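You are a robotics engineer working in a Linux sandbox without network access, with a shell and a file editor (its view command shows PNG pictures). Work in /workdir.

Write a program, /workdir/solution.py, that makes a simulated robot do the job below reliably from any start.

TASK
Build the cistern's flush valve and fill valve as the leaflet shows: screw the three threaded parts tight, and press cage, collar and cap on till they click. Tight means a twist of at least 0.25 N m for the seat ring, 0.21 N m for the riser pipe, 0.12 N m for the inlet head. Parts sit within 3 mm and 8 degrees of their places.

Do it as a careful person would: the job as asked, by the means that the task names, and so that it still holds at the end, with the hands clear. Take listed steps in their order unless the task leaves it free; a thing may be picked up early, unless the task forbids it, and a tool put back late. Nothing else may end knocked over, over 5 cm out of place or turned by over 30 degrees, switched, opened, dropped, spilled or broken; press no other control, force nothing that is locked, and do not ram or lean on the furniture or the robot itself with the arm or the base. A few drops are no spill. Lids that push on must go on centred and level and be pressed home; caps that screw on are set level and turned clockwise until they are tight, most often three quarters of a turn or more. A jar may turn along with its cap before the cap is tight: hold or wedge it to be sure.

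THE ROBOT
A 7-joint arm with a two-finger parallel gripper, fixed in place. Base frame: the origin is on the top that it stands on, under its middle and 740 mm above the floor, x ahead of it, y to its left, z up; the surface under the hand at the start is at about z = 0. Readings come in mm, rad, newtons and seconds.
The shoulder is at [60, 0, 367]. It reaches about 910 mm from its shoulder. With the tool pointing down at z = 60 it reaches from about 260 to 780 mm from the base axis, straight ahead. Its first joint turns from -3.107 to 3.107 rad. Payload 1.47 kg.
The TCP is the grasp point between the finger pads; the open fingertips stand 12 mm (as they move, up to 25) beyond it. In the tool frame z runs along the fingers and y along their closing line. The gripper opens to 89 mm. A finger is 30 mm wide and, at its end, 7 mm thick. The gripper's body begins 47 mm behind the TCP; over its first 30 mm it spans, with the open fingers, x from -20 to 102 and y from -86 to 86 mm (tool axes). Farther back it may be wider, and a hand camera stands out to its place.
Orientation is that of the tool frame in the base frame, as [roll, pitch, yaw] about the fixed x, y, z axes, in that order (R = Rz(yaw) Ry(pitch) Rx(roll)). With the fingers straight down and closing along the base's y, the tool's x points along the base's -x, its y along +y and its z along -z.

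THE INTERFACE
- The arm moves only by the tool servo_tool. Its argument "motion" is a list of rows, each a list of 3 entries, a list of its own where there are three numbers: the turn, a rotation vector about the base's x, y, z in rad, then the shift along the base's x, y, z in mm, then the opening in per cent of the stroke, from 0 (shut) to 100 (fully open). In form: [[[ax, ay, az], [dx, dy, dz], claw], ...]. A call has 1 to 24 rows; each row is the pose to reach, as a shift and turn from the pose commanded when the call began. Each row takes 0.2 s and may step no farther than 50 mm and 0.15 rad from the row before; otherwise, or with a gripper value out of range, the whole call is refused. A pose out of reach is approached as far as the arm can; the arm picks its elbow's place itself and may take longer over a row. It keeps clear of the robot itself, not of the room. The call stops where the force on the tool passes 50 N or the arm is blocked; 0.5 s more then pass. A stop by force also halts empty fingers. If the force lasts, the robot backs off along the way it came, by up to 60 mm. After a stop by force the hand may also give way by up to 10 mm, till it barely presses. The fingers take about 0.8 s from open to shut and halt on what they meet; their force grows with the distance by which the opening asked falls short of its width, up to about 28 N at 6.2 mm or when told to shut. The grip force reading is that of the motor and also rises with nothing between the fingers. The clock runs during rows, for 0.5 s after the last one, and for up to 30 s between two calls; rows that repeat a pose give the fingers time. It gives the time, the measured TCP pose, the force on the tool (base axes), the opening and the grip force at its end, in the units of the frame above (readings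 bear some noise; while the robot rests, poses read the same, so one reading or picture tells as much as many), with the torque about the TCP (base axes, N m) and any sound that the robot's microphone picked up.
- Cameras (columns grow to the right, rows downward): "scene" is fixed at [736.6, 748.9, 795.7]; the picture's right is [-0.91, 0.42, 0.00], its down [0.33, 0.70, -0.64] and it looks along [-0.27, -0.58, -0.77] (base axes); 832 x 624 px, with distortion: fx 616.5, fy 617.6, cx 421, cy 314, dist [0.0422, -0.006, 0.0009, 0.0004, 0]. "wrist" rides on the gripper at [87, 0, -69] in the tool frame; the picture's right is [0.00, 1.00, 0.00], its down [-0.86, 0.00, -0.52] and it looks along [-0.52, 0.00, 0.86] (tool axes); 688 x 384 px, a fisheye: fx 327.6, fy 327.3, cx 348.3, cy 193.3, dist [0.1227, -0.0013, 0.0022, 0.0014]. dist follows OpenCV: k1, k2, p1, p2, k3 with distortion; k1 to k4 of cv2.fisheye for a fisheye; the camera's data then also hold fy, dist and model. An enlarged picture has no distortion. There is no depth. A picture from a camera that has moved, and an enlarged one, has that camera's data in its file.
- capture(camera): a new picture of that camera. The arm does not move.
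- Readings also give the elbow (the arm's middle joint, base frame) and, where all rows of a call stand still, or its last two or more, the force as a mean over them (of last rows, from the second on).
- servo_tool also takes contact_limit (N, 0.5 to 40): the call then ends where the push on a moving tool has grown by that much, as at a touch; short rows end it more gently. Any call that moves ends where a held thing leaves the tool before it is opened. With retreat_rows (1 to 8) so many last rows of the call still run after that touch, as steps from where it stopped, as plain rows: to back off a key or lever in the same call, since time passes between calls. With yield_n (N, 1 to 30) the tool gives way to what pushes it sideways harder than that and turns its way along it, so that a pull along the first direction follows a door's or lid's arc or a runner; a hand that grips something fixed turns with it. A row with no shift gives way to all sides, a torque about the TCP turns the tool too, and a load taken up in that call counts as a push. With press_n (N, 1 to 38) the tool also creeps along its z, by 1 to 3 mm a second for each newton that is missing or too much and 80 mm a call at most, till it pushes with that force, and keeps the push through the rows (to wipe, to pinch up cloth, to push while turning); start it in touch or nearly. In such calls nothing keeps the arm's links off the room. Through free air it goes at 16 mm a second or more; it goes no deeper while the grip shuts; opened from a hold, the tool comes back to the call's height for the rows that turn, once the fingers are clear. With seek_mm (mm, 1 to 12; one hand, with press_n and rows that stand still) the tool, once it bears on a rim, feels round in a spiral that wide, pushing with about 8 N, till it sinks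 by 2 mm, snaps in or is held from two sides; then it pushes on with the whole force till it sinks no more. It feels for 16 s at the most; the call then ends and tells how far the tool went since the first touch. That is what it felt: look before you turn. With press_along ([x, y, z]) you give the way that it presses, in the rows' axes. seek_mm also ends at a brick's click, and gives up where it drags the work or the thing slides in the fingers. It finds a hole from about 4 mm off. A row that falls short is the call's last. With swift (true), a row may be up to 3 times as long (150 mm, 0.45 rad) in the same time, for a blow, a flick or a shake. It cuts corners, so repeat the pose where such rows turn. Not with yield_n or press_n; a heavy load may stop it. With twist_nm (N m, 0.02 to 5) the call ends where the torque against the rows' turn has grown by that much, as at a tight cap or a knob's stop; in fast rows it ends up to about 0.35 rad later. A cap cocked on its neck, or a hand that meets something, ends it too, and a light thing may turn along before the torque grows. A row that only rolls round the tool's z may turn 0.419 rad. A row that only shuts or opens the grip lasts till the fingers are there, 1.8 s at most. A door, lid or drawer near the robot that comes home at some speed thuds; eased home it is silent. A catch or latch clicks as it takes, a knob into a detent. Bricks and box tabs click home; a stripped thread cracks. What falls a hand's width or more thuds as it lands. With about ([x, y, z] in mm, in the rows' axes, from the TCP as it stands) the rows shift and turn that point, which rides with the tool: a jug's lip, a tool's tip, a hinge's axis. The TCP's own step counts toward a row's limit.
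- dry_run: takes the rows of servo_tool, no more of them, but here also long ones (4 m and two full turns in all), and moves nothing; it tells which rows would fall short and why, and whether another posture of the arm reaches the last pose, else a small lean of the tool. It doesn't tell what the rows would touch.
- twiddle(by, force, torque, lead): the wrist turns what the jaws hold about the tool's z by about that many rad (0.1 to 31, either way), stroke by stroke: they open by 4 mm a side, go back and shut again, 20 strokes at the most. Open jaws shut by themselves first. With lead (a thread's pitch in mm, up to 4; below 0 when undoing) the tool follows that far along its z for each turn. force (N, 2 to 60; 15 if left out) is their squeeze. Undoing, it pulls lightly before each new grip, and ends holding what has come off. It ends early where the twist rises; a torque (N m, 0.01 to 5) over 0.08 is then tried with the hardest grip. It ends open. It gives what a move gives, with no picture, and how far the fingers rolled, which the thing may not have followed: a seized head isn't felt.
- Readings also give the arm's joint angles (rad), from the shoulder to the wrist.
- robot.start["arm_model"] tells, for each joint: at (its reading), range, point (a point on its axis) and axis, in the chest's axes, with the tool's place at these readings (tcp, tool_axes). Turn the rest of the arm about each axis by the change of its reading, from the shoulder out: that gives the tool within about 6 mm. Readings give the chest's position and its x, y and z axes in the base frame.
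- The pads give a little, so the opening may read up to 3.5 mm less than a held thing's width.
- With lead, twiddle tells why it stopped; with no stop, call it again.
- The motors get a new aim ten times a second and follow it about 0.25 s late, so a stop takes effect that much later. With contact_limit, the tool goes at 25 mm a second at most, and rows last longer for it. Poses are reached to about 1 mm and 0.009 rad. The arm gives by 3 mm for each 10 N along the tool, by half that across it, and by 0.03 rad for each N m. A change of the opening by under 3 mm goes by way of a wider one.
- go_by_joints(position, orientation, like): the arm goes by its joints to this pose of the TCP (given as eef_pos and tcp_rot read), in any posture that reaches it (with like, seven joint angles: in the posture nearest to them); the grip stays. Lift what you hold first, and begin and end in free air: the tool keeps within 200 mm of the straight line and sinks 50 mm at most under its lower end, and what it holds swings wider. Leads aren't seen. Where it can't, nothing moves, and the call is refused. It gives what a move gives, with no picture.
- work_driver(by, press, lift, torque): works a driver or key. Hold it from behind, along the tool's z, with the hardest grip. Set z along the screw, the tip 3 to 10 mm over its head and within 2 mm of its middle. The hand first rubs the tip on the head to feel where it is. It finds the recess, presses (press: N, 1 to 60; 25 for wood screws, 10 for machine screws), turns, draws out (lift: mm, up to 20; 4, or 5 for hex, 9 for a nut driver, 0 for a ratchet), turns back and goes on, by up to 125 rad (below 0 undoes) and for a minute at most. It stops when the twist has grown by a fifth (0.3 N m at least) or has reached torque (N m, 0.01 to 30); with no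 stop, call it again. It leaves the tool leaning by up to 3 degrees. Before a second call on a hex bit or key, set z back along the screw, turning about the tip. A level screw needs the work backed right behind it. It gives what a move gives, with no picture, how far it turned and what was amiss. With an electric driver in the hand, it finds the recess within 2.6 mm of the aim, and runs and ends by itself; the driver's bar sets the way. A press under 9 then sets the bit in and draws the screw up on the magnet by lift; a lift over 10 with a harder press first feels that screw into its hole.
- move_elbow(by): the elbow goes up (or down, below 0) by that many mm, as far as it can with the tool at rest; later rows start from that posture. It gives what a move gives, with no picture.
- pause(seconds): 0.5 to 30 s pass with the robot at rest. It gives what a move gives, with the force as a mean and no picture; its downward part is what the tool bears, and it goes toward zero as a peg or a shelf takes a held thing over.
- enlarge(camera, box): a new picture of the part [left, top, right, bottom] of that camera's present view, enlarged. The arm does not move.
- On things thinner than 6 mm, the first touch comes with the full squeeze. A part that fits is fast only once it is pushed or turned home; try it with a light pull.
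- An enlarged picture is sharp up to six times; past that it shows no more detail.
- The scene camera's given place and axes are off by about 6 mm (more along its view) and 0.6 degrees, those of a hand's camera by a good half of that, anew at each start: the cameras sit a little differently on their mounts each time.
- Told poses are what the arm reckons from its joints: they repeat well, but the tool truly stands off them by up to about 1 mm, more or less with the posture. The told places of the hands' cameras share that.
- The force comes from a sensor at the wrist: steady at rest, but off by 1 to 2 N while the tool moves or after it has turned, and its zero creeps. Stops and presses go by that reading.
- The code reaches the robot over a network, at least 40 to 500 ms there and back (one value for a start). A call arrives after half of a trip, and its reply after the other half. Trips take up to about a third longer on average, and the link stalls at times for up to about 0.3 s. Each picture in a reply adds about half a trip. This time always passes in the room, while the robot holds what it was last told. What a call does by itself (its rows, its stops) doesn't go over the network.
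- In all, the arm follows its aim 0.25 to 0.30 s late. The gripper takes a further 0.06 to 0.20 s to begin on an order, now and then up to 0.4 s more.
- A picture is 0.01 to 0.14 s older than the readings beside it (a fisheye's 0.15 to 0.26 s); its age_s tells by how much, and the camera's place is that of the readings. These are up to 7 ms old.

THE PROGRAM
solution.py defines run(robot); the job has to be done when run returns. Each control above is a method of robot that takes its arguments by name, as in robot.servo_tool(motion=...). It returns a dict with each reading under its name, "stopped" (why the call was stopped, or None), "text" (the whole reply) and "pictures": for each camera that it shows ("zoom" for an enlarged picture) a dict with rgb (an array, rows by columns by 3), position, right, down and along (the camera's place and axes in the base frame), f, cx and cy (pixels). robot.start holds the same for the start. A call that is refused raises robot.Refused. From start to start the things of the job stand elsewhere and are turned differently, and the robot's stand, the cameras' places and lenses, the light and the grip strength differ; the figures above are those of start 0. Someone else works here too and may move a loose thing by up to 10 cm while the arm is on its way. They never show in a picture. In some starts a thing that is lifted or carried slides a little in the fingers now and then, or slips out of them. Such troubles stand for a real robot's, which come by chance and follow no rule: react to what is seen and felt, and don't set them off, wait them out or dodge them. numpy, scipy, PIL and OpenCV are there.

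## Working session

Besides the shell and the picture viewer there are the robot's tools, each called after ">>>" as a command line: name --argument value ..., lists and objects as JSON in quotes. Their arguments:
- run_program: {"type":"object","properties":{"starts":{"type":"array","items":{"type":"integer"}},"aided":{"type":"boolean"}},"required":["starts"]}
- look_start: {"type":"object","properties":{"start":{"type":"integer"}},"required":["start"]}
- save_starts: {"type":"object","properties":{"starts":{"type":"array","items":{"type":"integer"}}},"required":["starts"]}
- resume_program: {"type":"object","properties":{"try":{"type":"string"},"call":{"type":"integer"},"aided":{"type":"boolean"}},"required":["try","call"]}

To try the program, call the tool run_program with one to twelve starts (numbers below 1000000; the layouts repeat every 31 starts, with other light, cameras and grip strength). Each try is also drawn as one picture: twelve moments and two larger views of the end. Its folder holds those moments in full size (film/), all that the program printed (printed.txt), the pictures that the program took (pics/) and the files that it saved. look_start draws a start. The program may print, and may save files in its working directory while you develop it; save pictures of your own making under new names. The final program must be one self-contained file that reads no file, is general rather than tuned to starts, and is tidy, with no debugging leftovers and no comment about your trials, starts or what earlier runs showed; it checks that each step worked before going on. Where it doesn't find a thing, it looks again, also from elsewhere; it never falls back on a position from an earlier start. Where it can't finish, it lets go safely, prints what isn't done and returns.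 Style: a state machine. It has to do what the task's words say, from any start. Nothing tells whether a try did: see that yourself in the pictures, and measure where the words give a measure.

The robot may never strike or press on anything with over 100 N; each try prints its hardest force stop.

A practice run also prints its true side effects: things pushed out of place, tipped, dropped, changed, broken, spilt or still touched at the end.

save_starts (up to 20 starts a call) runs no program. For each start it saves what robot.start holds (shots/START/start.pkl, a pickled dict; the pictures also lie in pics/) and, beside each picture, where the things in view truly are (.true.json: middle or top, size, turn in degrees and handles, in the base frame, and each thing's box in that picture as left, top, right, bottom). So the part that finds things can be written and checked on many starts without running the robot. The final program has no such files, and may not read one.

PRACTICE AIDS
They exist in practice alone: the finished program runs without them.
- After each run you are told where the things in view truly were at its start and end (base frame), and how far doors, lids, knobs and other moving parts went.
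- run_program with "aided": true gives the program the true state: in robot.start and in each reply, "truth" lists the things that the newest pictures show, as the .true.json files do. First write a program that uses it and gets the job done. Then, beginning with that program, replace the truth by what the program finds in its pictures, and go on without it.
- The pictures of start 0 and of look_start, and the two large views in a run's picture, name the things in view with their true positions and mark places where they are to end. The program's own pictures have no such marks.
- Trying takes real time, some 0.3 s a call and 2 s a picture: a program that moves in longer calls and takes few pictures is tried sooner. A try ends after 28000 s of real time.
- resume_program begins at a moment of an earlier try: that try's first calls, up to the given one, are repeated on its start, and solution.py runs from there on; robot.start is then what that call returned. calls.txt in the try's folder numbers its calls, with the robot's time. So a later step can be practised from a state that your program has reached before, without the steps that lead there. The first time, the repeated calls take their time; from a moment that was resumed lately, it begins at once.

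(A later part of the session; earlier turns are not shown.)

```bash
cd /workdir && cat src/00_head.py src/10_parts.py
```

```text
"""Builds a cistern's flush valve and fill valve in the order of the leaflet.

Every part is a solid of revolution. It is found by its colour and its rims, measured again in the
fingers, set on its valve by touch, and looked at once more in its place. Units: mm, rad, N, N m.
"""
from collections import Counter
from dataclasses import dataclass
from enum import Enum, auto
from functools import cache, cached_property
from itertools import product

import cv2
import numpy as np
from scipy.optimize import least_squares
from scipy.spatial.transform import Rotation

UP = np.array([0.0, 0.0, 1.0])


def unit(v):
    return v / np.maximum(np.linalg.norm(v, axis=-1, keepdims=True), 1e-12)


def turn(vector):
    return Rotation.from_rotvec(vector).as_matrix()


def turn_between(a, b):
    """The shortest turn that takes direction a to direction b."""
    normal = np.cross(a, b)
    return turn(unit(normal) * np.arctan2(np.linalg.norm(normal), a @ b))


def angle_between(a, b):
    return float(np.arctan2(np.linalg.norm(np.cross(a, b)), a @ b))


def heading(angle):
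    return np.array([np.cos(angle), np.sin(angle), 0.0])


def bearing(v):
    return float(np.arctan2(v[1], v[0]))


def wrap(angle):
    return (angle + np.pi) % (2 * np.pi) - np.pi


def level_distance(a, b):
    return float(np.hypot(a[0] - b[0], a[1] - b[1]))


def at_height(point, z):
    return np.array([point[0], point[1], z], float)


def frame_about(axis):
    """Three axes as columns, the last of them the given one."""
    first = unit(np.cross(UP if abs(axis[2]) < 0.7 else [0.0, 1.0, 0.0], axis))
    return np.column_stack([first, np.cross(axis, first), axis])


# ---------------------------------------------------------------------------------------- shapes

class Shape:
    """A solid of revolution, given by the corners (radius, height) of its section."""

    def __init__(self, name, colour, section, reversible=False):
        self.name, self.colour, self.reversible = name, colour, reversible
        self.section = np.array(section, float)
        self.radius, self.height = self.section.max(0)
        self.size = float(np.hypot(2 * self.radius, self.height))
        corners = np.where(self.section == 0, [-1, 0], self.section) * 10 + [0, 5]
        cells = np.zeros((int(self.height * 10) + 12, int(self.radius * 10) + 12), np.uint8)
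        cv2.fillPoly(cells, [corners.round().astype(np.int32)], 1)
        self.cells = cv2.erode(cells, np.ones((5, 5), np.uint8)).astype(bool)

    def sides(self):
        return zip(self.section, np.roll(self.section, -1, 0))

    def holds(self, points):
        """Which points, in the shape's own axes, lie inside its material."""
        row = np.clip(points[..., 2] * 10 + 5.5, 0, self.cells.shape[0] - 1)
        column = np.minimum(np.hypot(points[..., 0], points[..., 1]) * 10 + 0.5, self.cells.shape[1] - 1)
        return self.cells[row.astype(int), column.astype(int)]

    def depth_below_middle(self, axis):
        radii, heights = self.section.T
        return float((radii * np.hypot(axis[0], axis[1]) + (self.height / 2 - heights) * axis[2]).max())

    def lying_slopes(self):
        """How steeply the axis rises when the shape lies on one of the long sides of its hull."""
        hull = cv2.convexHull(self.section.astype(np.float32))[:, 0].astype(float)
        steps = np.roll(hull, -1, 0) - hull
        return [np.arctan2(-dr, dz) for dr, dz in steps if dz > 0.3 * self.height]


@dataclass(eq=False)
class Thing:
    """A shape at a place: its middle, and the direction from its foot to its top."""
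    shape: Shape
    middle: np.ndarray
    axis: np.ndarray
    quality: float = 0.0

    @staticmethod
    def standing(shape, point, foot_z=0.0):
        return Thing(shape, at_height(point, foot_z + shape.height / 2), UP)

    def point(self, height):
        return self.middle + self.axis * (height - self.shape.height / 2)

    @property
    def foot(self):
        return self.point(0.0)

    @property
    def top(self):
        return self.point(self.shape.height)

    @property
    def lowest(self):
        return self.middle[2] - self.shape.depth_below_middle(self.axis)

    @property
    def highest(self):
        return self.middle[2] + self.shape.depth_below_middle(-self.axis)

    @property
    def lean(self):
        return angle_between(self.axis, UP)

    def moved(self, shift, rotation=np.eye(3)):
        return Thing(self.shape, rotation @ self.middle + shift, rotation @ self.axis, self.quality)

    def pivoted(self, rotation, pivot):
        return self.moved(pivot - rotation @ pivot, rotation)

    def revolve(self, radii, heights, angles):
        local = np.stack(np.broadcast_arrays(radii * np.cos(angles), radii * np.sin(angles), heights), -1)
        return local.reshape(-1, 3) @ frame_about(self.axis).T + self.foot

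    def hides(self, points, eye):
        frame = frame_about(self.axis)
        start, way = (points - self.foot) @ frame, unit(eye - points) @ frame
        skip = np.maximum(((self.middle - points) @ frame * way).sum(1) - self.shape.size / 2, 0.0)
        steps = skip[:, None] + np.arange(0.4, self.shape.size, max(0.6, self.shape.size / 120))
        return self.shape.holds(start[:, None] + way[:, None] * steps[..., None]).any(1)

    def edges(self, eye, spacing):
        """Points and tangents of the rims and flanks that can be seen from the eye."""
        local = (eye - self.foot) @ frame_about(self.axis)
        away = np.hypot(local[0], local[1])
        points, tangents = [], []
        for (r, z), (next_r, next_z) in self.shape.sides():
            if r == 0:
                continue
            rim = self.revolve(r, z, np.linspace(0, 2 * np.pi, int(2 * np.pi * r / spacing) + 4, False))
            points.append(rim)
            tangents.append(np.cross(self.axis, rim - self.foot) / r)
            if next_r == r and next_z - z > 2.5 and away > r:
                grazing = bearing(local) + np.array([[-1], [1]]) * np.arccos(r / away)
                flank = self.revolve(r, np.arange(z + 0.5, next_z, 0.7 * spacing), grazing)
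                points.append(flank)
                tangents.append(np.tile(self.axis, (len(flank), 1)))
        points, tangents = np.concatenate(points), np.concatenate(tangents)
        seen = ~self.hides(points, eye)
        return points[seen], tangents[seen]

    def distance(self, points):
        """From points to the outside of the thing, its bore counted as filled."""
        along = (points - self.foot) @ self.axis
        across = np.sqrt(np.maximum(((points - self.foot) ** 2).sum(-1) - along ** 2, 0.0))
        nearest = np.inf
        for (r, z), (next_r, next_z) in self.shape.sides():
            if next_z - z > 2.5:
                low = 0.0 if z < 2.5 else z
                high = self.shape.height if next_z > self.shape.height - 2.5 else next_z
                gaps = np.stack([across - max(r, next_r), np.maximum(low - along, along - high)], -1)
                nearest = np.minimum(nearest, signed_length(gaps))
        return nearest


@dataclass(eq=False)
class Block:
    """A box: its middle, its axes as columns and half of its size."""
    middle: np.ndarray
    axes: np.ndarray
    half: tuple

    @property
    def highest(self):
        return self.middle[2] + np.abs(self.axes[2]) @ self.half

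    def distance(self, points):
        return signed_length(np.abs((points - self.middle) @ self.axes) - self.half)

    def hides(self, points, eye):
        start, way = (points - self.middle) @ self.axes, (eye - points) @ self.axes + 1e-9
        one, other = (-np.array(self.half) - start) / way, (self.half - start) / way
        enter, leave = np.minimum(one, other).max(1), np.maximum(one, other).min(1)
        return (enter < leave) & (leave > 0) & (enter < 1)


def signed_length(gaps):
    return np.linalg.norm(np.maximum(gaps, 0.0), axis=-1) + np.minimum(gaps.max(-1), 0.0)


GASKET = Shape("outlet gasket", "black", [
    (22.5, 0), (28.5, 0), (28.5, 8), (22.5, 8), (21.5, 7), (21.5, 1)], reversible=True)
WASHER = Shape("inlet washer", "black", [
    (9.5, 0), (14.9, 0), (14.9, 8), (9.5, 8), (8.5, 7), (8.5, 1)], reversible=True)
SEAT = Shape("seat ring", "grey", [
    (22.4, 0), (27.8, 0), (27.8, 18), (24.4, 18), (24.4, 27.2), (23.6, 28), (22.4, 28), (21.4, 27),
    (21.4, 18), (13.4, 18), (13.4, 15), (21.4, 15), (21.4, 1)])
RISER = Shape("riser pipe", "grey", [
    (9.3, 0), (15.2, 0), (15.2, 20.5), (10, 20.5), (10, 55), (15, 55), (15, 58), (10, 58), (10, 133),
    (9, 134), (7.2, 134), (6.2, 133), (6.2, 19), (8.3, 19), (8.3, 1)])
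SEAL = Shape("flush seal", "red", [
    (13.5, 0), (20.5, 0), (20.5, 7), (13.5, 7), (12.5, 6), (12.5, 1)], reversible=True)
FILL_FLOAT = Shape("fill float", "blue", [
    (12.2, 0), (24, 0), (26, 2), (26, 42), (24, 44), (12.2, 44), (10.7, 42.5), (10.7, 1.5)], reversible=True)
TUBE = Shape("overflow tube", "white", [
    (9, 0), (10.8, 0), (12, 1.2), (12, 10), (19, 10), (19, 14), (12.5, 14), (12.5, 46), (16, 46),
    (16, 49), (12.5, 49), (12.5, 149), (11.5, 150), (9, 150)])
FILTER = Shape("inlet filter", "yellow", [
    (0, 0), (4.4, 0), (5.65, 1.25), (5.65, 20), (8.5, 20), (8.5, 28), (7.5, 29), (0, 29)])
FLUSH_FLOAT = Shape("flush float", "green", [
    (14.3, 0), (19.5, 0), (20.5, 1), (20.5, 25), (19.5, 26), (14.3, 26), (13.1, 24.8), (13.1, 1.2)],
    reversible=True)
HEAD = Shape("inlet head", "white", [
    (11.7, 0), (19, 0), (19, 28), (17, 28), (17, 36.2), (16.2, 37), (15.1, 37), (14.3, 36.2), (14.3, 28),
    (3.9, 28), (3.9, 25.5), (10.5, 25.5), (10.5, 1.2)])
CAGE = Shape("guide cage", "teal", [
    (25.8, 0), (28, 0), (28, 91.5), (26.5, 93), (13.4, 93), (13.4, 90), (24.8, 88), (24.8, 1)])
DIAPHRAGM = Shape("diaphragm", "orange", [
    (0, 0), (12.9, 0), (13.7, 0.8), (13.7, 4.5), (6, 4.5), (6, 15), (5, 16), (0, 16)])
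COLLAR = Shape("overflow collar", "blue", [
    (13.9, 0), (15.9, 0), (15.9, 13), (20, 13), (20, 28), (17, 28), (17, 16), (9.5, 16), (9.5, 10.5),
    (12.9, 10.5), (12.9, 1)])
CAP = Shape("head cap", "green", [
    (18.4, 0), (20.5, 0), (20.5, 19), (18.5, 21), (0, 21), (0, 17), (17.4, 17), (17.4, 1)])
OUTLET = Shape("outlet", "white", [(16.95, 0.7), (20.7, 0.7), (20.7, 20.6), (19.7, 21.5), (16.95, 21.5)])
INLET = Shape("inlet", "yellow", [(4.2, 0.7), (7.9, 0.7), (7.9, 22), (6.75, 23.4), (4.2, 23.4)])
PARTS = [GASKET, WASHER, SEAT, RISER, SEAL, FILL_FLOAT, TUBE, FILTER, FLUSH_FLOAT, HEAD, CAGE, DIAPHRAGM, COLLAR, CAP]
FLOOR_Z = 30.0
PEG_BLOCK_Z = 14.0
```

```bash
cd /workdir && cat src/20_vision.py src/25_panels.py
```

```text
# ---------------------------------------------------------------------------------------- seeing

# Hue (middle and half width, degrees), saturation and brightness (1 is the table's) of each paint,
# in a picture that is balanced so that the table has TABLE_COLOUR.
PAINTS = {
    "red": (2, 12, 0.48, 1.0, 0.2, 9), "orange": (19, 9, 0.67, 1.0, 0.25, 9),
    "yellow": (44, 11, 0.6, 1.0, 0.3, 9), "green": (112, 32, 0.3, 1.0, 0.12, 9),
    "teal": (176, 22, 0.3, 1.0, 0.12, 9), "blue": (217, 17, 0.35, 1.0, 0.12, 9),
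    "black": (0, 180, 0.0, 0.5, 0.0, 0.45), "grey": (0, 180, 0.0, 0.19, 0.35, 1.05),
    "white": (0, 180, 0.0, 0.22, 0.8, 9), "wood": (27, 8, 0.45, 0.8, 0.3, 9),
}
TABLE_COLOUR = np.array([165.0, 148.0, 115.0])
DIRECTIONS = 8


class View:
    """A picture with its camera. mount corrects the told place: a shift and a turn in camera axes."""

    def __init__(self, picture, mount=np.zeros(6), balance=np.ones(3)):
        self.picture, self.balance = picture, balance
        self.rgb = np.asarray(picture["rgb"], np.float32)
        self.extent = np.array(self.rgb.shape[1::-1])
        self.focal = np.array([picture["f"], picture.get("fy", picture["f"])])
        self.centre = np.array([picture["cx"], picture["cy"]])
        self.remount(mount)

    def remount(self, mount):
        axes = np.array([self.picture[name] for name in ("right", "down", "along")], float)
        self.eye = self.picture["position"] + mount[:3] @ axes
        self.axes = turn(mount[3:]) @ axes
        self.smaller = {}

    def shrunk(self, factor):
        factor = 2 ** (round(4 * np.log2(factor)) / 4)
        if factor not in self.smaller:
            picture = dict(self.picture, rgb=cv2.resize(self.rgb, None, None, factor, factor, cv2.INTER_AREA))
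            view = self.smaller[factor] = View(picture, balance=self.balance)
            view.eye, view.axes = self.eye, self.axes
            view.focal, view.centre = self.focal * factor, (self.centre + 0.5) * factor - 0.5
        return self.smaller[factor]

    def spread(self, angle):
        """How far from the picture's centre, in focal lengths, a ray at this angle falls."""
        model, k = self.picture.get("model"), self.picture.get("dist")
        if model == "fisheye":
            return angle * np.polyval([*k[::-1], 1.0], angle ** 2)
        slope = np.tan(np.minimum(angle, 1.0 if model == "radial" else 1.5))
        return slope * np.polyval([k[4], k[1], k[0], 1.0], slope ** 2) if model == "radial" else slope

    def project(self, points):
        local = (points - self.eye) @ self.axes.T
        angle = np.arctan2(np.hypot(local[..., 0], local[..., 1]), local[..., 2])
        return unit(local[..., :2]) * self.spread(angle)[..., None] * self.focal + self.centre

    def meet(self, pixels, z):
        """Where the rays of these pixels reach the height z."""
        offset = (pixels - self.centre) / self.focal
        angles = np.linspace(0, 1.5, 1500)
        angle = np.interp(np.linalg.norm(offset, axis=-1, keepdims=True), self.spread(angles), angles)
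        rays = np.concatenate([unit(offset) * np.sin(angle), np.cos(angle)], -1) @ self.axes
        return self.eye + rays * (z - self.eye[2]) / np.minimum(rays[..., 2:], -1e-3)

    def scale(self, point):
        return self.focal[0] / np.linalg.norm(point - self.eye)

    def shows(self, pixels, margin=2):
        return ((pixels >= margin) & (pixels < self.extent - 1 - margin)).all(-1)

    def sample(self, image, points):
        """The image's values at these points; NaN outside the picture."""
        pixels = self.project(points)
        column, row = np.moveaxis(np.clip(pixels.round().astype(int), 0, self.extent - 1), -1, 0)
        values = image[row, column].astype(float)
        values[~self.shows(pixels)] = np.nan
        return values

    def table_balance(self, point):
        """The gains that give the table round this point its usual hue."""
        grid = np.mgrid[-240:241:8, -240:241:8, 0:1].reshape(3, -1).T + at_height(point, 0)
        colours = self.sample(cv2.blur(self.rgb, (3, 3)), grid) + 1.0
        tints = np.log(colours / colours[:, 1:2])[np.isfinite(colours[:, 0])]
        usual = np.median(tints, 0)
        for _ in range(4):
            off = np.linalg.norm(tints - usual, axis=1)
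            usual = np.median(tints[off <= np.median(off)], 0)
        return TABLE_COLOUR / TABLE_COLOUR[1] / np.exp(usual)

    @cached_property
    def hsv(self):
        hue, saturation, value = cv2.split(cv2.cvtColor(
            cv2.GaussianBlur(self.rgb, (0, 0), 0.7) * self.balance.astype(np.float32), cv2.COLOR_RGB2HSV))
        table = (np.abs(hue - 40) < 12) & (np.abs(saturation - 0.31) < 0.07)
        return hue, saturation, value / max(np.median(value[table] if table.mean() > 0.05 else value), 1.0)

    def paint(self, colour):
        middle, width, dull, vivid, dark, bright = PAINTS[colour]
        hue, saturation, value = self.hsv
        return ((np.abs((hue - middle + 180) % 360 - 180) <= width) & (saturation >= dull)
                & (saturation <= vivid) & (value >= dark) & (value <= bright)).astype(np.float32)

    @cached_property
    def gradients(self):
        smooth = cv2.GaussianBlur(np.log(self.rgb + 25), (0, 0), 0.9)
        return cv2.Sobel(smooth, cv2.CV_32F, 1, 0) / 8, cv2.Sobel(smooth, cv2.CV_32F, 0, 1) / 8

    @cached_property
    def edge_maps(self):
        """For each direction of an edge's normal, how surely such an edge passes each pixel."""
        gx, gy = self.gradients
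        cosine, sine = (gx * gx - gy * gy).sum(2), 2 * (gx * gy).sum(2)
        strength = np.hypot(cosine, sine) ** 0.5
        ridge = strength / (cv2.dilate(strength, np.ones((3, 3), np.uint8)) + 1e-6)
        sure = np.clip((strength - 0.01) / 0.03, 0, 1) * np.clip(2 * ridge - 0.5, 0, 1)
        doubled = np.arctan2(sine, cosine)
        return [sure * np.clip(1.7 - np.abs(wrap(doubled - 2 * np.pi * k / DIRECTIONS)) * 1.6, 0, 1)
                for k in range(DIRECTIONS)]

    def outline(self, thing, spacing, screens=()):
        """The thing's visible edges: points, their pixels and their normals in the picture."""
        points, tangents = thing.edges(self.eye, spacing)
        for screen in screens:
            seen = ~screen.hides(points, self.eye)
            points, tangents = points[seen], tangents[seen]
        pixels = self.project(points)
        return points, pixels, unit(self.project(points + 0.02 * tangents) - pixels)[:, ::-1] * [1, -1]

    def silhouette(self, thing):
        """Pixels that the thing covers, and pixels just beside it."""
        radii, heights = thing.shape.section.T[..., None]
        rims = self.project(thing.revolve(radii, heights, np.linspace(0, 2 * np.pi, 17))).reshape(-1, 17, 2)
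        corner = rims.min((0, 1)).astype(int) - 8
        rims = ((rims - corner) * 16).astype(np.int32)
        mask = np.zeros(rims.max((0, 1))[::-1] // 16 + 8, np.uint8)
        for rim, following in zip(rims, np.roll(rims, -1, 0)):
            for quad in np.stack([rim[:-1], rim[1:], following[1:], following[:-1]], 1):
                cv2.fillConvexPoly(mask, quad, 1, cv2.LINE_8, 4)
        beside = cv2.dilate(mask, np.ones((9, 9), np.uint8)) - cv2.dilate(mask, np.ones((3, 3), np.uint8))
        groups = [np.argwhere(m)[:, ::-1] + corner for m in (mask, beside)]
        return [g[(np.arange(60) * 0.618 % 1 * len(g)).astype(int)] for g in groups]

    def nearest_edges(self, pixels, normals, reach):
        """How far along its normal each pixel has an edge, and whether it has one."""
        offsets = np.arange(-np.ceil(reach) - 1, np.ceil(reach) + 1.1, 0.5)
        places = (pixels[:, None] + offsets[:, None] * normals[:, None]).astype(np.float32)
        gx, gy = (cv2.remap(g, places, None, cv2.INTER_LINEAR) for g in self.gradients)
        nx, ny = normals.T[..., None, None]
        strength = np.linalg.norm(gx * nx + gy * ny, axis=2)
        before, here, after = strength[:, :-4], strength[:, 2:-2], strength[:, 4:]
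        peak = ((here > strength[:, 1:-3]) & (here >= strength[:, 3:-1]) & (here > 0.018)
                & (here > 2.5 * np.linalg.norm(gx * ny - gy * nx, axis=2)[:, 2:-2]))
        exact = offsets[2:-2] + np.clip((before - after) / (2 * (before - 2 * here + after) - 1e-9), -0.5, 0.5)
        best = (peak * np.sqrt(here) * np.exp(-(1.5 * exact / reach) ** 2)).argmax(1)
        return exact[np.arange(len(best)), best], peak.any(1)


def slide_template(view, thing, reach, screens=(), paint=None):
    """Slides the thing's picture by up to reach pixels; returns the best score and its shift."""
    scale = view.scale(thing.middle)
    _, pixels, normals = view.outline(thing, max(2.0 / scale, thing.shape.size / 40), screens)
    if len(pixels) < 8:
        return 0.0, np.zeros(2)
    side = 2 * reach + 1

    def mean_over(images, places):
        total = np.zeros((side, side), np.float32)
        for image, (left, top) in zip(images, places.round().astype(int) - reach):
            window = image[max(top, 0):max(top + side, 0), max(left, 0):max(left + side, 0)]
            row, column = max(-top, 0), max(-left, 0)
            total[row:row + window.shape[0], column:column + window.shape[1]] += window
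        return total / len(places)

    bins = (np.arctan2(normals[:, 1], normals[:, 0]) / np.pi * DIRECTIONS).round().astype(int) % DIRECTIONS
    score = mean_over([view.edge_maps[k] for k in bins], pixels)
    if paint is not None:
        inside, beside = (mean_over([paint] * len(group), group) for group in view.silhouette(thing))
        score *= np.clip(inside * 1.8, 0, 1) * (1 - 0.5 * beside)
    row, column = np.unravel_index(cv2.GaussianBlur(score, (0, 0), 0.7).argmax(), score.shape)
    return float(score[row, column]), np.array([column, row], float) - reach


def fallen_axes(shape):
    """The ways in which the axis of a part that has fallen over may point."""
    count = 72 if shape.height > 80 else 24
    slopes = shape.lying_slopes() + ([0.7, 1.1] if shape.height < 22 else [])
    lying = [heading(angle) * np.cos(slope) + UP * np.sin(slope)
             for slope in slopes for angle in np.linspace(0, 2 * np.pi, count, False)]
    return lying if shape.reversible else lying + [-UP]


def scan(view, shape, axes, floor=0.0, admit=lambda point: True, cell=48):
    """The likeliest places of a shape on a level surface, anywhere in the view, the best first."""
    paint = view.paint(shape.colour)
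    cover = cv2.boxFilter(paint, -1, (cell + 16, cell + 16), normalize=False)
    pixels = np.mgrid[cell // 3:view.extent[0]:cell, cell // 3:view.extent[1]:cell].reshape(2, -1).T
    found = []
    for pixel, point in zip(pixels, view.meet(pixels, shape.radius)):
        painted = cover[pixel[1], pixel[0]]
        if not admit(point) or not 40 * view.scale(point) ** 2 < painted:
            continue
        tries = []
        for axis in axes:
            z = floor + shape.depth_below_middle(axis)
            score, shift = slide_template(view, Thing(shape, view.meet(pixel, z), axis), cell // 2 + 2, paint=paint)
            tries.append(Thing(shape, view.meet(pixel + shift, z), axis, score))
        for thing in sorted(tries, key=lambda t: -t.quality)[:3]:
            if thing.quality > 0.12:
                score, shift = slide_template(view, thing, 4, paint=paint)
                middle = view.meet(view.project(thing.middle) + shift, thing.middle[2])
                found.append(Thing(shape, middle, thing.axis, score))
    distinct = []
    for thing in sorted(found, key=lambda t: -t.quality):
        if admit(thing.middle) and all(level_distance(thing.middle, t.middle) > shape.size / 2 for t in distinct):
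            distinct.append(thing)
    return distinct


def home_in(view, thing, reach, screens=(), by_colour=True):
    """Shifts a thing on its level, by up to reach mm, to where it suits the picture best."""
    small = view.shrunk(min(1.0, max(70 / thing.shape.size, 1.0) / view.scale(thing.middle)))
    paint = small.paint(thing.shape.colour) if by_colour else None
    score, shift = slide_template(small, thing, int(reach * small.scale(thing.middle)) + 1, screens, paint)
    return Thing(thing.shape, small.meet(small.project(thing.middle) + shift, thing.middle[2]), thing.axis, score)


def edge_pairs(view, thing, reach, screens=()):
    """The thing's edge points that have a picture edge within reach mm, with that edge and its normal;
    and the share of all its edge points that lie right on one."""
    scale = view.scale(thing.middle)
    points, pixels, normals = view.outline(thing, max(1.5 / scale, thing.shape.radius / 14), screens)
    total, shown = len(points), view.shows(pixels)
    points, pixels, normals = points[shown], pixels[shown], normals[shown]
    if len(points) < 12:
        return points[:0], pixels[:0], normals[:0], 0.0
    offsets, found = view.nearest_edges(pixels, normals, max(reach * scale, 1.5))
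    share = (found & (np.abs(offsets) < max(0.2 * scale, 0.8))).sum() / max(len(points), 0.7 * total)
    return points[found], (pixels + offsets[:, None] * normals)[found], normals[found], float(share)


def softened(errors):
    """Residuals whose squares grow only logarithmically, so that stray edges count for little."""
    return np.sign(errors) * np.sqrt(np.log1p(errors ** 2))


def fit(view, start, shift_doubt, lean_doubt, screens=(), prior=None, axes=np.eye(3), reaches=(1.2, 0.7, 0.4, 0.3)):
    """Fits a thing to the picture's edges. The doubts tell how far it may be from the prior along and
    about the given axes."""
    prior = prior or start
    doubts = np.concatenate([np.broadcast_to(shift_doubt, 3), np.broadcast_to(lean_doubt, 3)])
    thing, scale = start, view.scale(start.middle)
    for reach in reaches:
        points, edges, normals, _ = edge_pairs(view, thing, reach, screens)
        if len(points) < 12:
            return Thing(start.shape, start.middle, start.axis)
        noise = max(0.3 * reach, 0.4 / scale)
        weight = np.sqrt(60 / max(len(points), 60))
        offset = np.concatenate([(thing.middle - prior.middle) @ axes, np.cross(prior.axis, thing.axis) @ axes])

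        def residuals(x):
            step = x * doubts
            moved = (points - thing.middle) @ turn(axes @ step[3:]).T + thing.middle + axes @ step[:3]
            errors = ((view.project(moved) - edges) * normals).sum(1) / scale
            return np.concatenate([weight * softened(errors / noise), x + offset / doubts])

        step = least_squares(residuals, np.zeros(6), method="lm", max_nfev=80).x * doubts
        thing = Thing(thing.shape, thing.middle + axes @ step[:3], turn(axes @ step[3:]) @ thing.axis)
    thing.quality = edge_pairs(view, thing, 0.3, screens)[3]
    return thing


def find_panel(view, colour, inside, outside, centres, yaws):
    """Place and turn of a flat thing: its paint shows at the points inside, and not at those outside."""
    paint = cv2.GaussianBlur(view.paint(colour), (0, 0), 1.5)
    weights = np.concatenate([np.full(len(inside), 1 / len(inside)), np.full(len(outside), -1 / len(outside))])
    pattern = np.vstack([inside, outside])
    best = (-np.inf, None, None)
    for step in (5.0, 1.5, None):
        for yaw in yaws:
            scores = np.nan_to_num(view.sample(paint, centres[:, None] + pattern @ turn(yaw * UP).T), nan=0.4) @ weights
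            best = max(best, (scores.max(), centres[scores.argmax()], yaw), key=lambda entry: entry[0])
        if step:
            centres, yaws = best[1] + level_grid(4 * step, step), best[2] + np.arange(-4, 5) * step / 150
    return best


def level_grid(reach, step):
    return np.mgrid[-reach:reach + 0.01:step, -reach:reach + 0.01:step, 0:1].reshape(3, -1).T


def border(half_length, half_width, z=0.0):
    """Points round a level rectangle."""
    run = np.linspace(-0.9, 0.9, 10)
    return np.array([(x * half_length, y * half_width, z)
                     for side in (-1, 1) for t in run for x, y in ((t, side), (side, t))])
```

```bash
cd /workdir && cat src/30_arm.py src/40_room.py
```

```text
# ---------------------------------------------------------------------------------------- moving

SHOULDER = np.array([60.0, 0.0, 367.0])
STROKE = 88.8
PALM_DEPTH = 47.0


class Setback(Exception):
    """An action did not work out; the job goes on after a fresh look."""


@dataclass(eq=False)
class Pose:
    position: np.ndarray
    rotation: np.ndarray

    def shifted(self, shift):
        return Pose(self.position + shift, self.rotation)

    def turned(self, rotation, pivot):
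        return Pose(pivot + rotation @ (self.position - pivot), rotation @ self.rotation)

    def towards(self, other, share):
        return Pose(self.position + share * (other.position - self.position),
                    turn(share * self.turn_to(other)) @ self.rotation)

    def turn_to(self, other):
        return Rotation.from_matrix(other.rotation @ self.rotation.T).as_rotvec()

    def to_world(self, thing):
        return thing.moved(self.position, self.rotation)

    def to_tool(self, thing):
        return thing.moved(-self.position @ self.rotation, self.rotation.T)

    @cached_property
    def wrist(self):
        """About where the forearm ends."""
        along = self.rotation[:, 2]
        above = self.position - 247 * along
        return above + 76 * unit(np.cross(np.cross(UP, above - SHOULDER), along))

    @property
    def in_reach(self):
        return level_distance(self.wrist, SHOULDER) > 120 and np.linalg.norm(self.wrist - SHOULDER) < 638

    def polar(self):
        """Distance and bearing from the shoulder, height, roll from that bearing, and two leans."""
        swing = Rotation.from_matrix(turn_between(-UP, self.rotation[:, 2]))
        azimuth = bearing(self.position - SHOULDER)
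        roll = wrap(bearing(swing.inv().apply(self.rotation[:, 0])) - azimuth)
        leans = (turn(-azimuth * UP) @ swing.as_rotvec())[:2]
        return np.array([level_distance(self.position, SHOULDER), azimuth, self.position[2], roll, *leans])

    @staticmethod
    def from_polar(values):
        distance, azimuth, z, roll, *leans = values
        return Pose(at_height(SHOULDER + distance * heading(azimuth), z),
                    turn(azimuth * UP) @ turn([*leans, 0.0]) @ facing(roll))


def facing(yaw, pitch=0.0):
    """Fingers down with the camera on the side of yaw, then pitched about their closing line."""
    return np.column_stack([heading(yaw), heading(yaw - np.pi / 2), -UP]) @ turn([0.0, pitch, 0.0])


def tip_depth(width):
    """How far the fingertips stand beyond the TCP; they swing on links 55 mm long."""
    return np.sqrt(55.0 ** 2 - (width / 2 - 9.0) ** 2) - 30.0


def straight(start, goal, step=40.0, turn_step=0.13):
    count = max(np.linalg.norm(goal.position - start.position) / step,
                np.linalg.norm(start.turn_to(goal)) / turn_step)
    return [start.towards(goal, share) for share in np.linspace(0, 1, int(count) + 2)[1:]]


class Arm:
    """Moves the tool, and keeps track of the commanded pose, from which all rows are counted."""

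    def __init__(self, robot):
        self.robot, self.reply = robot, robot.start
        self.aim, self.aim_readings = self.pose, 1
        self.claw = min(100.0, 100 * self.opening / STROKE)
        self.held = None
        self.held_width = 0.0
        self.clicks = 0
        self.at_rest = True

    @property
    def pose(self):
        return Pose(np.array(self.reply["eef_pos"], float),
                    Rotation.from_euler("xyz", self.reply["tcp_rot"]).as_matrix())

    @property
    def opening(self):
        return float(self.reply["opening"])

    @property
    def roll(self):
        return self.aim.polar()[3]

    @property
    def forearm_twist(self):
        return abs(self.reply["joint angles"][4])

    def ask(self, control, **arguments):
        """Calls the robot, and counts the parts that are heard to click home or to come off again."""
        reply = getattr(self.robot, control)(**arguments)
        heard = str(reply.get("heard"))
        self.clicks += heard.count("snap") - heard.count("pop")
        return reply

    def act(self, control, **arguments):
        """Calls a control that gives readings; returns why it ended early, or an empty text."""
        self.reply = self.ask(control, **arguments)
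        self.at_rest = control == "pause"
        return self.reply["stopped"] or ("the arm fell short" if "out of reach" in self.reply["text"] else "")

    def rest(self):
        if not self.at_rest:
            self.act("pause", seconds=0.5)
            self.check_hold()

    def check_hold(self):
        left = "left the tool" in str(self.reply["stopped"])
        if self.held and left:
            self.act("pause", seconds=1.0)
        if self.held and self.opening < max(self.held_width - 20, 4):
            name, self.held = self.held.shape.name, None
            raise Setback(f"the {name} slipped out of the fingers")

    def forget_aim(self):
        self.aim, self.aim_readings = self.pose, 0

    def rows(self, poses):
        return [[self.aim.turn_to(p).tolist(), (p.position - self.aim.position).tolist(), self.claw] for p in poses]

    def can_reach(self, poses):
        some = poses[::-(len(poses) // 24 + 1)][::-1]
        return "fall short" not in self.ask("dry_run", motion=self.rows(some))["text"]

    def follow(self, poses, **options):
        """Runs through the poses; returns why it stopped early, or an empty text."""
        for first in range(0, len(poses), 24):
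            batch = poses[first:first + 24]
            stopped = self.act("servo_tool", motion=self.rows(batch), **options)
            self.update_aim([self.aim] + batch, stopped)
            self.check_hold()
            if stopped:
                return stopped
        return ""

    def update_aim(self, path, stopped):
        now = self.pose
        if "on the row's line" in stopped:
            line = path[:1] + [pose for a, b in zip(path, path[1:]) for pose in straight(a, b, 0.25)]
            self.aim = min(line, key=lambda pose: np.linalg.norm(pose.position - now.position))
        elif stopped or np.linalg.norm(now.position - path[-1].position) > 16:
            self.forget_aim()
        elif np.linalg.norm(self.reply["ft_force"]) < 1.5 and np.linalg.norm(now.position - path[0].position) > 8:
            self.aim_readings += 1
            self.aim = path[-1].towards(now, 1 / min(self.aim_readings, 6))
        else:
            self.aim = path[-1]

    def glide(self, poses):
        stopped = self.follow(poses)
        if stopped:
            raise Setback(f"a free move ended early ({stopped})")

    def move(self, goal, step=30.0):
        self.glide(straight(self.aim, goal, step))

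    def rise(self, by, step=20.0):
        self.move(self.aim.shifted(by * UP), step)

    def feel(self, legs, limit):
        """Moves along legs (goal, length of a row) till something is touched; tells whether it was."""
        poses = [self.aim]
        for goal, step in legs:
            poses += straight(poses[-1], goal, step)
        return bool(self.follow(poses[1:], contact_limit=limit))

    def spin(self, angle, step, sink=0.0, **options):
        """Rolls clockwise round the tool's axis; tells whether the twist ended it."""
        goal = self.aim.shifted(-sink * UP)
        poses = [Pose(self.aim.towards(goal, share).position, self.aim.rotation @ turn(share * angle * UP))
                 for share in np.linspace(0, 1, int(abs(angle) / step) + 2)[1:]]
        return "torque" in self.follow(poses, **options)

    def set_claw(self, width):
        """Sets the opening that the fingers take during the next move."""
        self.held = None
        self.claw = float(np.clip(100 * width / STROKE, 0, 100))

    def open_to(self, width):
        self.set_claw(width)
        self.follow([self.aim])

    def straighten(self):
        """Changes to the posture in which the whole arm stands in one upright plane."""
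        _, azimuth, _, roll, *_ = self.aim.polar()
        self.act("go_by_joints", position=self.aim.position.tolist(), like=[azimuth, -0.3, 0, 2.3, 0, 1.2, -roll],
                 orientation=Rotation.from_matrix(self.aim.rotation).as_euler("xyz").tolist())
        self.forget_aim()
        self.check_hold()

    def fingers(self):
        pose, half = self.pose, self.opening / 2
        return [Block(pose.position + pose.rotation @ [0, side * (half + y), tip_depth(self.opening) - z],
                      pose.rotation, size)
                for side in (-1, 1) for y, z, size in ((3.5, 25, (16, 4.2, 26)), (10, 45, (16, 9, 34)))]


# ---------------------------------------------------------------------------------------- keeping clear

ROBOT_BODY = [Block(np.array([1.0, 42.0, 50.0]), np.eye(3), (138, 174, 51)),
              Block(np.array([60.0, 0.0, 270.0]), np.eye(3), (55, 55, 170)),
              Block(np.array([-103.0, 168.0, 500.0]), np.eye(3), (30, 30, 500))]
ROLLS = np.radians(np.arange(-135, 136, 15))


def roll_cost(roll):
    """Wide rolls bring the last joint near its end, and tempt the wrist to flip."""
    return 2 * np.abs(roll) + 20 * np.maximum(np.abs(roll) - 1.6, 0)


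@cache
def hand_balls(width):
    """Balls (x, y, z, radius) that cover the hand, in the tool's axes."""
    half, tip = width / 2, tip_depth(width)
    balls = [(0, 0, -68, 21), (0, 0, -180, 46), (0, 0, -240, 50), (0, 0, -290, 50), (-47, 0, -102, 22),
             (-47, 0, -127, 22), (93, 0, -79, 24), (70, 0, -96, 13), (50, 0, -110, 13)]
    for side in (-1, 1):
        balls += [(x, side * (half + y), tip - 0.5, 0.5) for x in (-14.6, 14.6) for y in (0.5, 6.5)]
        balls += [(x, side * (half + 3.5), tip - z, 3.5) for x in (-11.5, -6, 0, 6, 11.5) for z in (3.5, 10)]
        balls += [(x, side * (half + 7), tip - z, 7) for x in (-9, 0, 9) for z in (18, 28, 40)]
        balls += [(0, side * (half + y), tip - z, 13) for y, z in ((13, 44), (24, 60), (35, 76))]
        balls += [(0, side * 32, -68, 21), (0, side * 24, -95, 31), (0, side * 15, -130, 40)]
    return np.array(balls, float)


def hand_clearances(poses, width, obstacles, held=None):
    """For each pose, the least gap from hand, forearm and held part to the obstacles."""
    balls = hand_balls(width)
    if held:
        heights = np.linspace(3, held.shape.height - 3, int(held.shape.height / 15) + 2)[:, None]
        skin = held.revolve(held.shape.radius - 3, heights, np.arange(10) * np.pi / 5)
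        balls = np.vstack([balls, np.column_stack([skin, np.full(len(skin), 4.0)])])
    centres = np.zeros((len(poses), len(balls) + 7, 3))
    for row, pose in zip(centres, poses):
        bend = np.sqrt(max(325 ** 2 - np.sum((pose.wrist - SHOULDER) ** 2) / 4, 0.0))
        row[:-7] = balls[:, :3] @ pose.rotation.T + pose.position
        row[-7:] = np.linspace(pose.wrist, (pose.wrist + SHOULDER) / 2 + 0.5 * bend * UP, 7)
    gaps = np.full(len(poses), 60.0)
    for obstacle in obstacles:
        radii = np.append(balls[:, 3], np.full(7, -np.inf if obstacle in ROBOT_BODY else 52.0))
        extent = obstacle.shape.size / 2 if isinstance(obstacle, Thing) else np.linalg.norm(obstacle.half)
        which, ball = np.nonzero(np.linalg.norm(centres - obstacle.middle, axis=2) - radii - extent < gaps[:, None])
        np.minimum.at(gaps, which, obstacle.distance(centres[which, ball]) - radii[ball])
    return gaps


def lowest_of_hand(pose, width):
    balls = hand_balls(width)
    return float((balls[:, :3] @ pose.rotation[2] - balls[:, 3]).min() + pose.position[2])


def sweep(start, goal):
    """Poses from one set of polar values to another, slow at both ends and never beyond reach."""
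    change = goal - start
    length = np.linalg.norm([change[0], change[1] * max(start[0], goal[0]), change[2]])
    angle = abs(change[1] + change[3]) + np.hypot(*change[4:]) + abs(change[1]) * np.abs([start[4:], goal[4:]]).max()
    count = max(length / 44, angle / 0.14)
    steps = np.array([0.5, *np.ones(int(count)), 0.5] if count > 0.5 else [1.0])
    poses = []
    for share in np.cumsum(steps) / steps.sum():
        values = start + share * change
        while np.linalg.norm(Pose.from_polar(values).wrist - SHOULDER) > 640 and values[0] > 300:
            values[0] -= 2
        poses.append(Pose.from_polar(values))
    return poses


def route(start, goal, width, obstacles, zones, held):
    """Up, across and down again, at the least height that clears the obstacles well and passes over the zones."""
    tight = min(10.0, hand_clearances([start, goal], width, obstacles, held).min() - 2)
    first, last = start.polar(), goal.polar()
    best = (-np.inf, None)
    for height in np.arange(max(first[2], last[2]), max(first[2], last[2], 440) + 1, 20):
        corners = [first, first.copy(), last.copy(), last]
        for corner in corners[1:3]:
            corner[0] += np.clip(230 - corner[0], 0, 0.4 * (height - corner[2]))
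            corner[2] = height
        up, across, down = (sweep(a, b) if np.abs(a - b).max() > 1e-6 else [] for a, b in zip(corners, corners[1:]))
        poses = up + across + down or [goal]
        gaps = hand_clearances(poses, width, obstacles, held)
        spare = min(gaps.min() - tight, gaps[len(up) + 1:len(up) + len(across) - 2].min(initial=99) - 28,
                    hand_clearances(across[1:-1], width, zones, held).min(initial=99) - 6)
        if spare > best[0] + 1 or spare >= 0:
            best = spare, poses
        if spare >= 0:
            break
    return [pose for a, b in zip([start] + best[1], best[1]) for pose in straight(a, b, 47, 0.144)]
```

```bash
cd /workdir && cat src/50_eyes.py src/60_steps.py src/65_grips.py
```

```text
# ---------------------------------------------------------------------------------------- cameras

MOUNT_DOUBTS = {"scene": np.array([6, 6, 10, 0.01, 0.01, 0.01]), "wrist": np.array([3.5, 3.5, 4, 0.005, 0.005, 0.005])}


class Cameras:
    """Takes pictures, and knows how each camera truly sits and how it tints."""

    def __init__(self, arm):
        self.arm = arm
        self.mounts = {name: np.zeros(6) for name in MOUNT_DOUBTS}
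        self.balances = {name: np.ones(3) for name in MOUNT_DOUBTS}
        self.latest = {}

    def view(self, camera, picture):
        return View(picture, self.mounts[camera], self.balances[camera])

    def wide(self, camera):
        self.arm.rest()
        picture = self.arm.ask("capture", camera=camera)["pictures"][camera]
        self.latest[camera] = picture, self.arm.pose
        return self.view(camera, picture)

    def present(self, camera):
        """The camera where it is now, with an old picture."""
        picture, then = self.latest[camera]
        view, now = self.view(camera, picture), self.arm.pose
        if camera == "wrist":
            change = now.rotation @ then.rotation.T
            view.eye, view.axes = now.position + change @ (view.eye - then.position), view.axes @ change.T
        return view

    def close_up(self, camera, thing, margin):
        """An enlarged picture of the thing and of margin mm round it; None if it is out of view."""
        self.arm.rest()
        view = self.present(camera)
        if not view.shows(view.project(thing.middle)):
            return None
        hull = view.project(thing.revolve(thing.shape.radius, np.array([[0], [thing.shape.height]]), np.arange(12) / 1.9))
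        middle = (hull.min(0) + hull.max(0)) / 2
        half = np.maximum(np.ptp(hull, axis=0) / 2 + margin * view.scale(thing.middle), view.extent[0] / 11)
        box = np.clip([middle - half, middle + half], 0, view.extent).astype(int)
        return self.view(camera, self.arm.ask("enlarge", camera=camera, box=box.ravel().tolist())["pictures"]["zoom"])

    def calibrate(self, camera, sightings, things, doubt):
        """Finds the camera's mount, and the level places of the things, from sightings
        (view, index of the thing, pixel of its middle, its distance). Returns the things."""
        def placed(x):
            return [thing.moved(at_height(x[6 + 2 * i:] * doubt, 0)) for i, thing in enumerate(things)]

        def residuals(x):
            errors = []
            for view, index, pixel, distance in sightings:
                view.remount(x[:6] * MOUNT_DOUBTS[camera])
                point = placed(x)[index].middle
                errors += [*(view.project(point) - pixel) / view.scale(point) / (0.2 + distance / 2000),
                           (np.linalg.norm(point - view.eye) / distance - 1) / 0.01]
            return np.concatenate([x, errors / (1 + np.square(errors) / 9) ** 0.25])

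        x = least_squares(residuals, np.zeros(6 + 2 * len(things))).x
        self.mounts[camera] = x[:6] * MOUNT_DOUBTS[camera]
        note("mount", camera, self.mounts[camera][:3], 1000 * self.mounts[camera][3:], [t.foot for t in placed(x)], np.abs(residuals(x)).max())
        return placed(x)


# ---------------------------------------------------------------------------------------- the leaflet

@dataclass(frozen=True)
class Step:
    part: Shape
    stub: Shape           # the stub of the valve to which the part belongs
    guide: Shape          # the part is lined up with the top of this one,
    sink: float           # has surely gone on or in when its foot is this far below that top,
    rest: float           # and ends with its foot at this height
    grasp: float          # the fingertips go down to this height on the part,
    width: float          # where it has this diameter
    straddle: float       # the opening with which the fingertips can press on its top
    twist: float = 0.0    # for a threaded part, the twist that counts as tight
    clicks: bool = False


STEPS = [
    Step(GASKET, OUTLET, OUTLET, 10, 30, 1.3, 57, 45),
    Step(WASHER, INLET, INLET, 10, 30, 1.3, 30, 20),
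    Step(SEAT, OUTLET, OUTLET, 5.5, 38, 3, 55.6, 38, twist=0.25),
    Step(RISER, INLET, INLET, 7, 38, 98, 20, 6, twist=0.21),
    Step(SEAL, OUTLET, SEAT, 1.3, 56, 2.6, 40, 8),
    Step(FILL_FLOAT, INLET, RISER, 30, 94, 18, 51, 28),
    Step(TUBE, OUTLET, SEAL, 7, 53, 114, 25, 10),
    Step(FILTER, INLET, RISER, 10, 152, 19.5, 17, 2),
    Step(FLUSH_FLOAT, OUTLET, TUBE, 30, 103, 13, 40, 29),
    Step(HEAD, INLET, RISER, 6, 158, 6, 38, 20, twist=0.12),
    Step(CAGE, OUTLET, TUBE, 141, 56, 78, 56, 44, clicks=True),
    Step(DIAPHRAGM, INLET, HEAD, 3.5, 186, 6.5, 12, 2),
    Step(COLLAR, OUTLET, TUBE, 6, 193, 13, 40, 26, clicks=True),
    Step(CAP, INLET, HEAD, 5, 186, 4, 41, 14, clicks=True),
]
STEP_OF = {step.part: step for step in STEPS}
STUB_OFFSETS = {OUTLET: -55.0, INLET: 60.0}
THREAD_LENGTH = 6.0
THREAD_LEAD = 2.0 / (2 * np.pi)


# ---------------------------------------------------------------------------------------- taking hold

UPRIGHT = 0.15
TALL = 65.0


@dataclass(eq=False)
class Grip:
    """A way to take a thing: the hand's pose and pitch, the thing's width there, and the opening before."""
    thing: Thing
    pose: Pose
    pitch: float
    width: float
    opening: float
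    cost: float

    @property
    def from_above(self):
        return self.pitch == 0 and self.thing.lean < UPRIGHT

    def above(self, z):
        """The pose on the way in at which no part of the hand is lower than z."""
        lift = max(z - lowest_of_hand(self.pose, self.opening), 0.0)
        along = self.pose.rotation[:, 2]
        return self.pose.shifted(lift * (along / along[2] if self.pitch < 0 else UP))

    def resembles(self, other):
        return self.thing.shape is other.thing.shape and np.linalg.norm(self.pose.turn_to(other.pose)) < 0.1


def between_fingers(pose, thing):
    """Where the thing is, in the tool's axes, once the fingers have shut on it."""
    held = pose.to_tool(thing)
    end = -1 if thing.shape.reversible and held.axis[2] > 0 else 1
    return Thing(thing.shape, held.middle * [1, 0, 1], end * unit(held.axis * [1, 0, 1]))


def resting_poses(held, width):
    """The hand's poses, at yaw 0, in which the held part stands or else lies on the table at the origin."""
    upright = np.arctan2(held.axis[0], -held.axis[2])
    lying = [wrap(upright + side * (np.pi / 2 - slope)) for slope in held.shape.lying_slopes() for side in (-1, 1)]
    for pitches in ([upright], lying):
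        poses = []
        for pitch in pitches:
            pose = Pose(np.zeros(3), facing(0.0, pitch))
            thing = pose.to_world(held)
            pose = pose.shifted(-at_height(thing.middle, thing.lowest))
            if -0.85 < pitch < 1.15 and lowest_of_hand(pose, width) > 0.3:
                poses.append(pose)
        if poses:
            return poses
    return []


def standing_grips(thing, floor):
    """Grips all round a part that stands; a pitched hand takes it with the lower corners of its fingers."""
    step, azimuth = STEP_OF[thing.shape], bearing(thing.middle - SHOULDER)
    for pitch, roll in product((0, 0.2, -0.2, 0.35, -0.35, 0.5, -0.5, 0.65, -0.65, 0.8, 1.0), ROLLS):
        rotation = facing(azimuth + roll, pitch)
        edge = [-np.sign(pitch) * min(8 + 8 * abs(pitch), 13), 0, tip_depth(step.width)]
        pose = Pose(thing.point(step.grasp) - rotation @ edge, rotation)
        pose = pose.shifted(max(floor + 1.2 - lowest_of_hand(pose, step.width), 0) * UP)
        cost = roll_cost(roll) + (40 + 30 * abs(pitch) + 8 * abs(roll) if pitch else 0)
        for room in (16, 9):
            yield Grip(thing, pose, pitch, step.width, step.width + room, cost - 0.7 * room)


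def fallen_grips(thing, floor):
    """Grips on a part that lies or stands on its head; those that let it be stood up at once come cheaper."""
    shape, azimuth = thing.shape, bearing(thing.middle - SHOULDER)
    on_end = thing.lean > np.pi - UPRIGHT
    if shape.height > TALL and not on_end:
        heights, width = shape.height - np.array([14, 24]), STEP_OF[shape].width
    else:
        widest = shape.section[shape.section[:, 0] == shape.radius, 1]
        heights, width = widest.min() + np.ptp(widest) * np.array([0.2, 0.5, 0.8]), 2 * shape.radius
    rolls = ROLLS[::3] if on_end else wrap(bearing(thing.axis) - azimuth + np.array([0, np.pi]))
    for roll, pitch, height, x, depth in product(rolls[np.abs(rolls) < 2.4], (-0.65, -0.5, -0.25, 0, 0.3, 0.6, 0.8, 1.0),
                                                 heights, (-11, -6, 0, 6, 11), (4, 8, 13)):
        rotation = facing(azimuth + roll, pitch)
        pose = Pose(thing.point(height) - rotation @ [x, 0, tip_depth(width) - depth], rotation)
        held = between_fingers(pose, thing)
        rests = lowest_of_hand(pose, width) > floor + 1.2 and resting_poses(held, width)
        if rests:
            stands = rests[0].to_world(held).lean < UPRIGHT
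            slant = max(abs(pitch), angle_between(rests[0].rotation[:, 2], -UP))
            spare = min(lowest_of_hand(rests[0], width), 4)
            cost = roll_cost(roll) + 20 * slant + 0.6 * abs(x) - depth - 4 * spare + (50 if stands else 150)
            yield Grip(thing, pose, pitch, width, width + 16, cost)


def best_grip(thing, obstacles, bias=lambda grip: 0.0):
    """The easiest grip for which the hand has room, or None."""
    floor = max(z for z in (0.0, PEG_BLOCK_Z, FLOOR_Z) if z < max(thing.lowest, 0) + 3)
    obstacles = [o for o in obstacles if o.highest > thing.lowest + 3]
    grips = [grip for grip in (standing_grips if thing.lean < UPRIGHT else fallen_grips)(thing, floor)
             if grip.pose.in_reach and grip.pose.shifted(40 * UP).in_reach]
    best, least = None, np.inf
    for cost, grip in sorted(((grip.cost + bias(grip), grip) for grip in grips), key=lambda entry: entry[0]):
        if cost >= least:
            break
        way = [grip.pose.shifted(35 * UP), *straight(grip.above(thing.highest + 25), grip.pose, 12)]
        gap = hand_clearances(way, grip.opening, obstacles).min()
        cost += max(18 - gap, 0) + 0.5 * max(np.linalg.norm(grip.pose.wrist - SHOULDER) - 625, 0)
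        if gap > 2.5 and cost < least and hand_clearances(way, grip.opening, [thing]).min() > 0.5:
            best, least = grip, cost
    return best


def best_resting_pose(held, width, spots, obstacles, near):
    """Where to put the held part down, so that it has room and can be taken well afterwards; or None."""
    room = np.full(len(spots), 45.0)
    for obstacle in obstacles:
        berth = 0 if max(obstacle.highest, held.shape.height) < TALL else 55
        room = np.minimum(room, obstacle.distance(spots + 8 * UP) - held.shape.radius - berth)
    costs = 0.05 * np.linalg.norm(spots - at_height(near, 0), axis=1) - 2 * room
    options = []
    for index, rest, roll in product(np.argsort(costs)[:60], resting_poses(held, width), ROLLS[3:-3:2]):
        yaw = bearing(spots[index] - SHOULDER) + roll
        pose = rest.turned(turn(yaw * UP), np.zeros(3)).shifted(spots[index])
        if pose.in_reach and pose.shifted(100 * UP).in_reach:
            options.append((costs[index] + 8 * abs(roll) + 20 * angle_between(pose.rotation[:, 2], -UP), pose))
    gaps = hand_clearances([pose for _, pose in options], width + 16, obstacles, held)
    ranked = sorted(((cost - 2 * min(gap, 30), pose) for (cost, pose), gap in zip(options, gaps) if gap > 6),
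                    key=lambda entry: entry[0])
    for _, pose in ranked[:60:4]:
        grip = best_grip(pose.to_world(held), obstacles)
        if grip and (grip.from_above or grip.thing.lean > UPRIGHT and grip.cost < 110):
            return pose
    return ranked[0][1] if ranked else None
```

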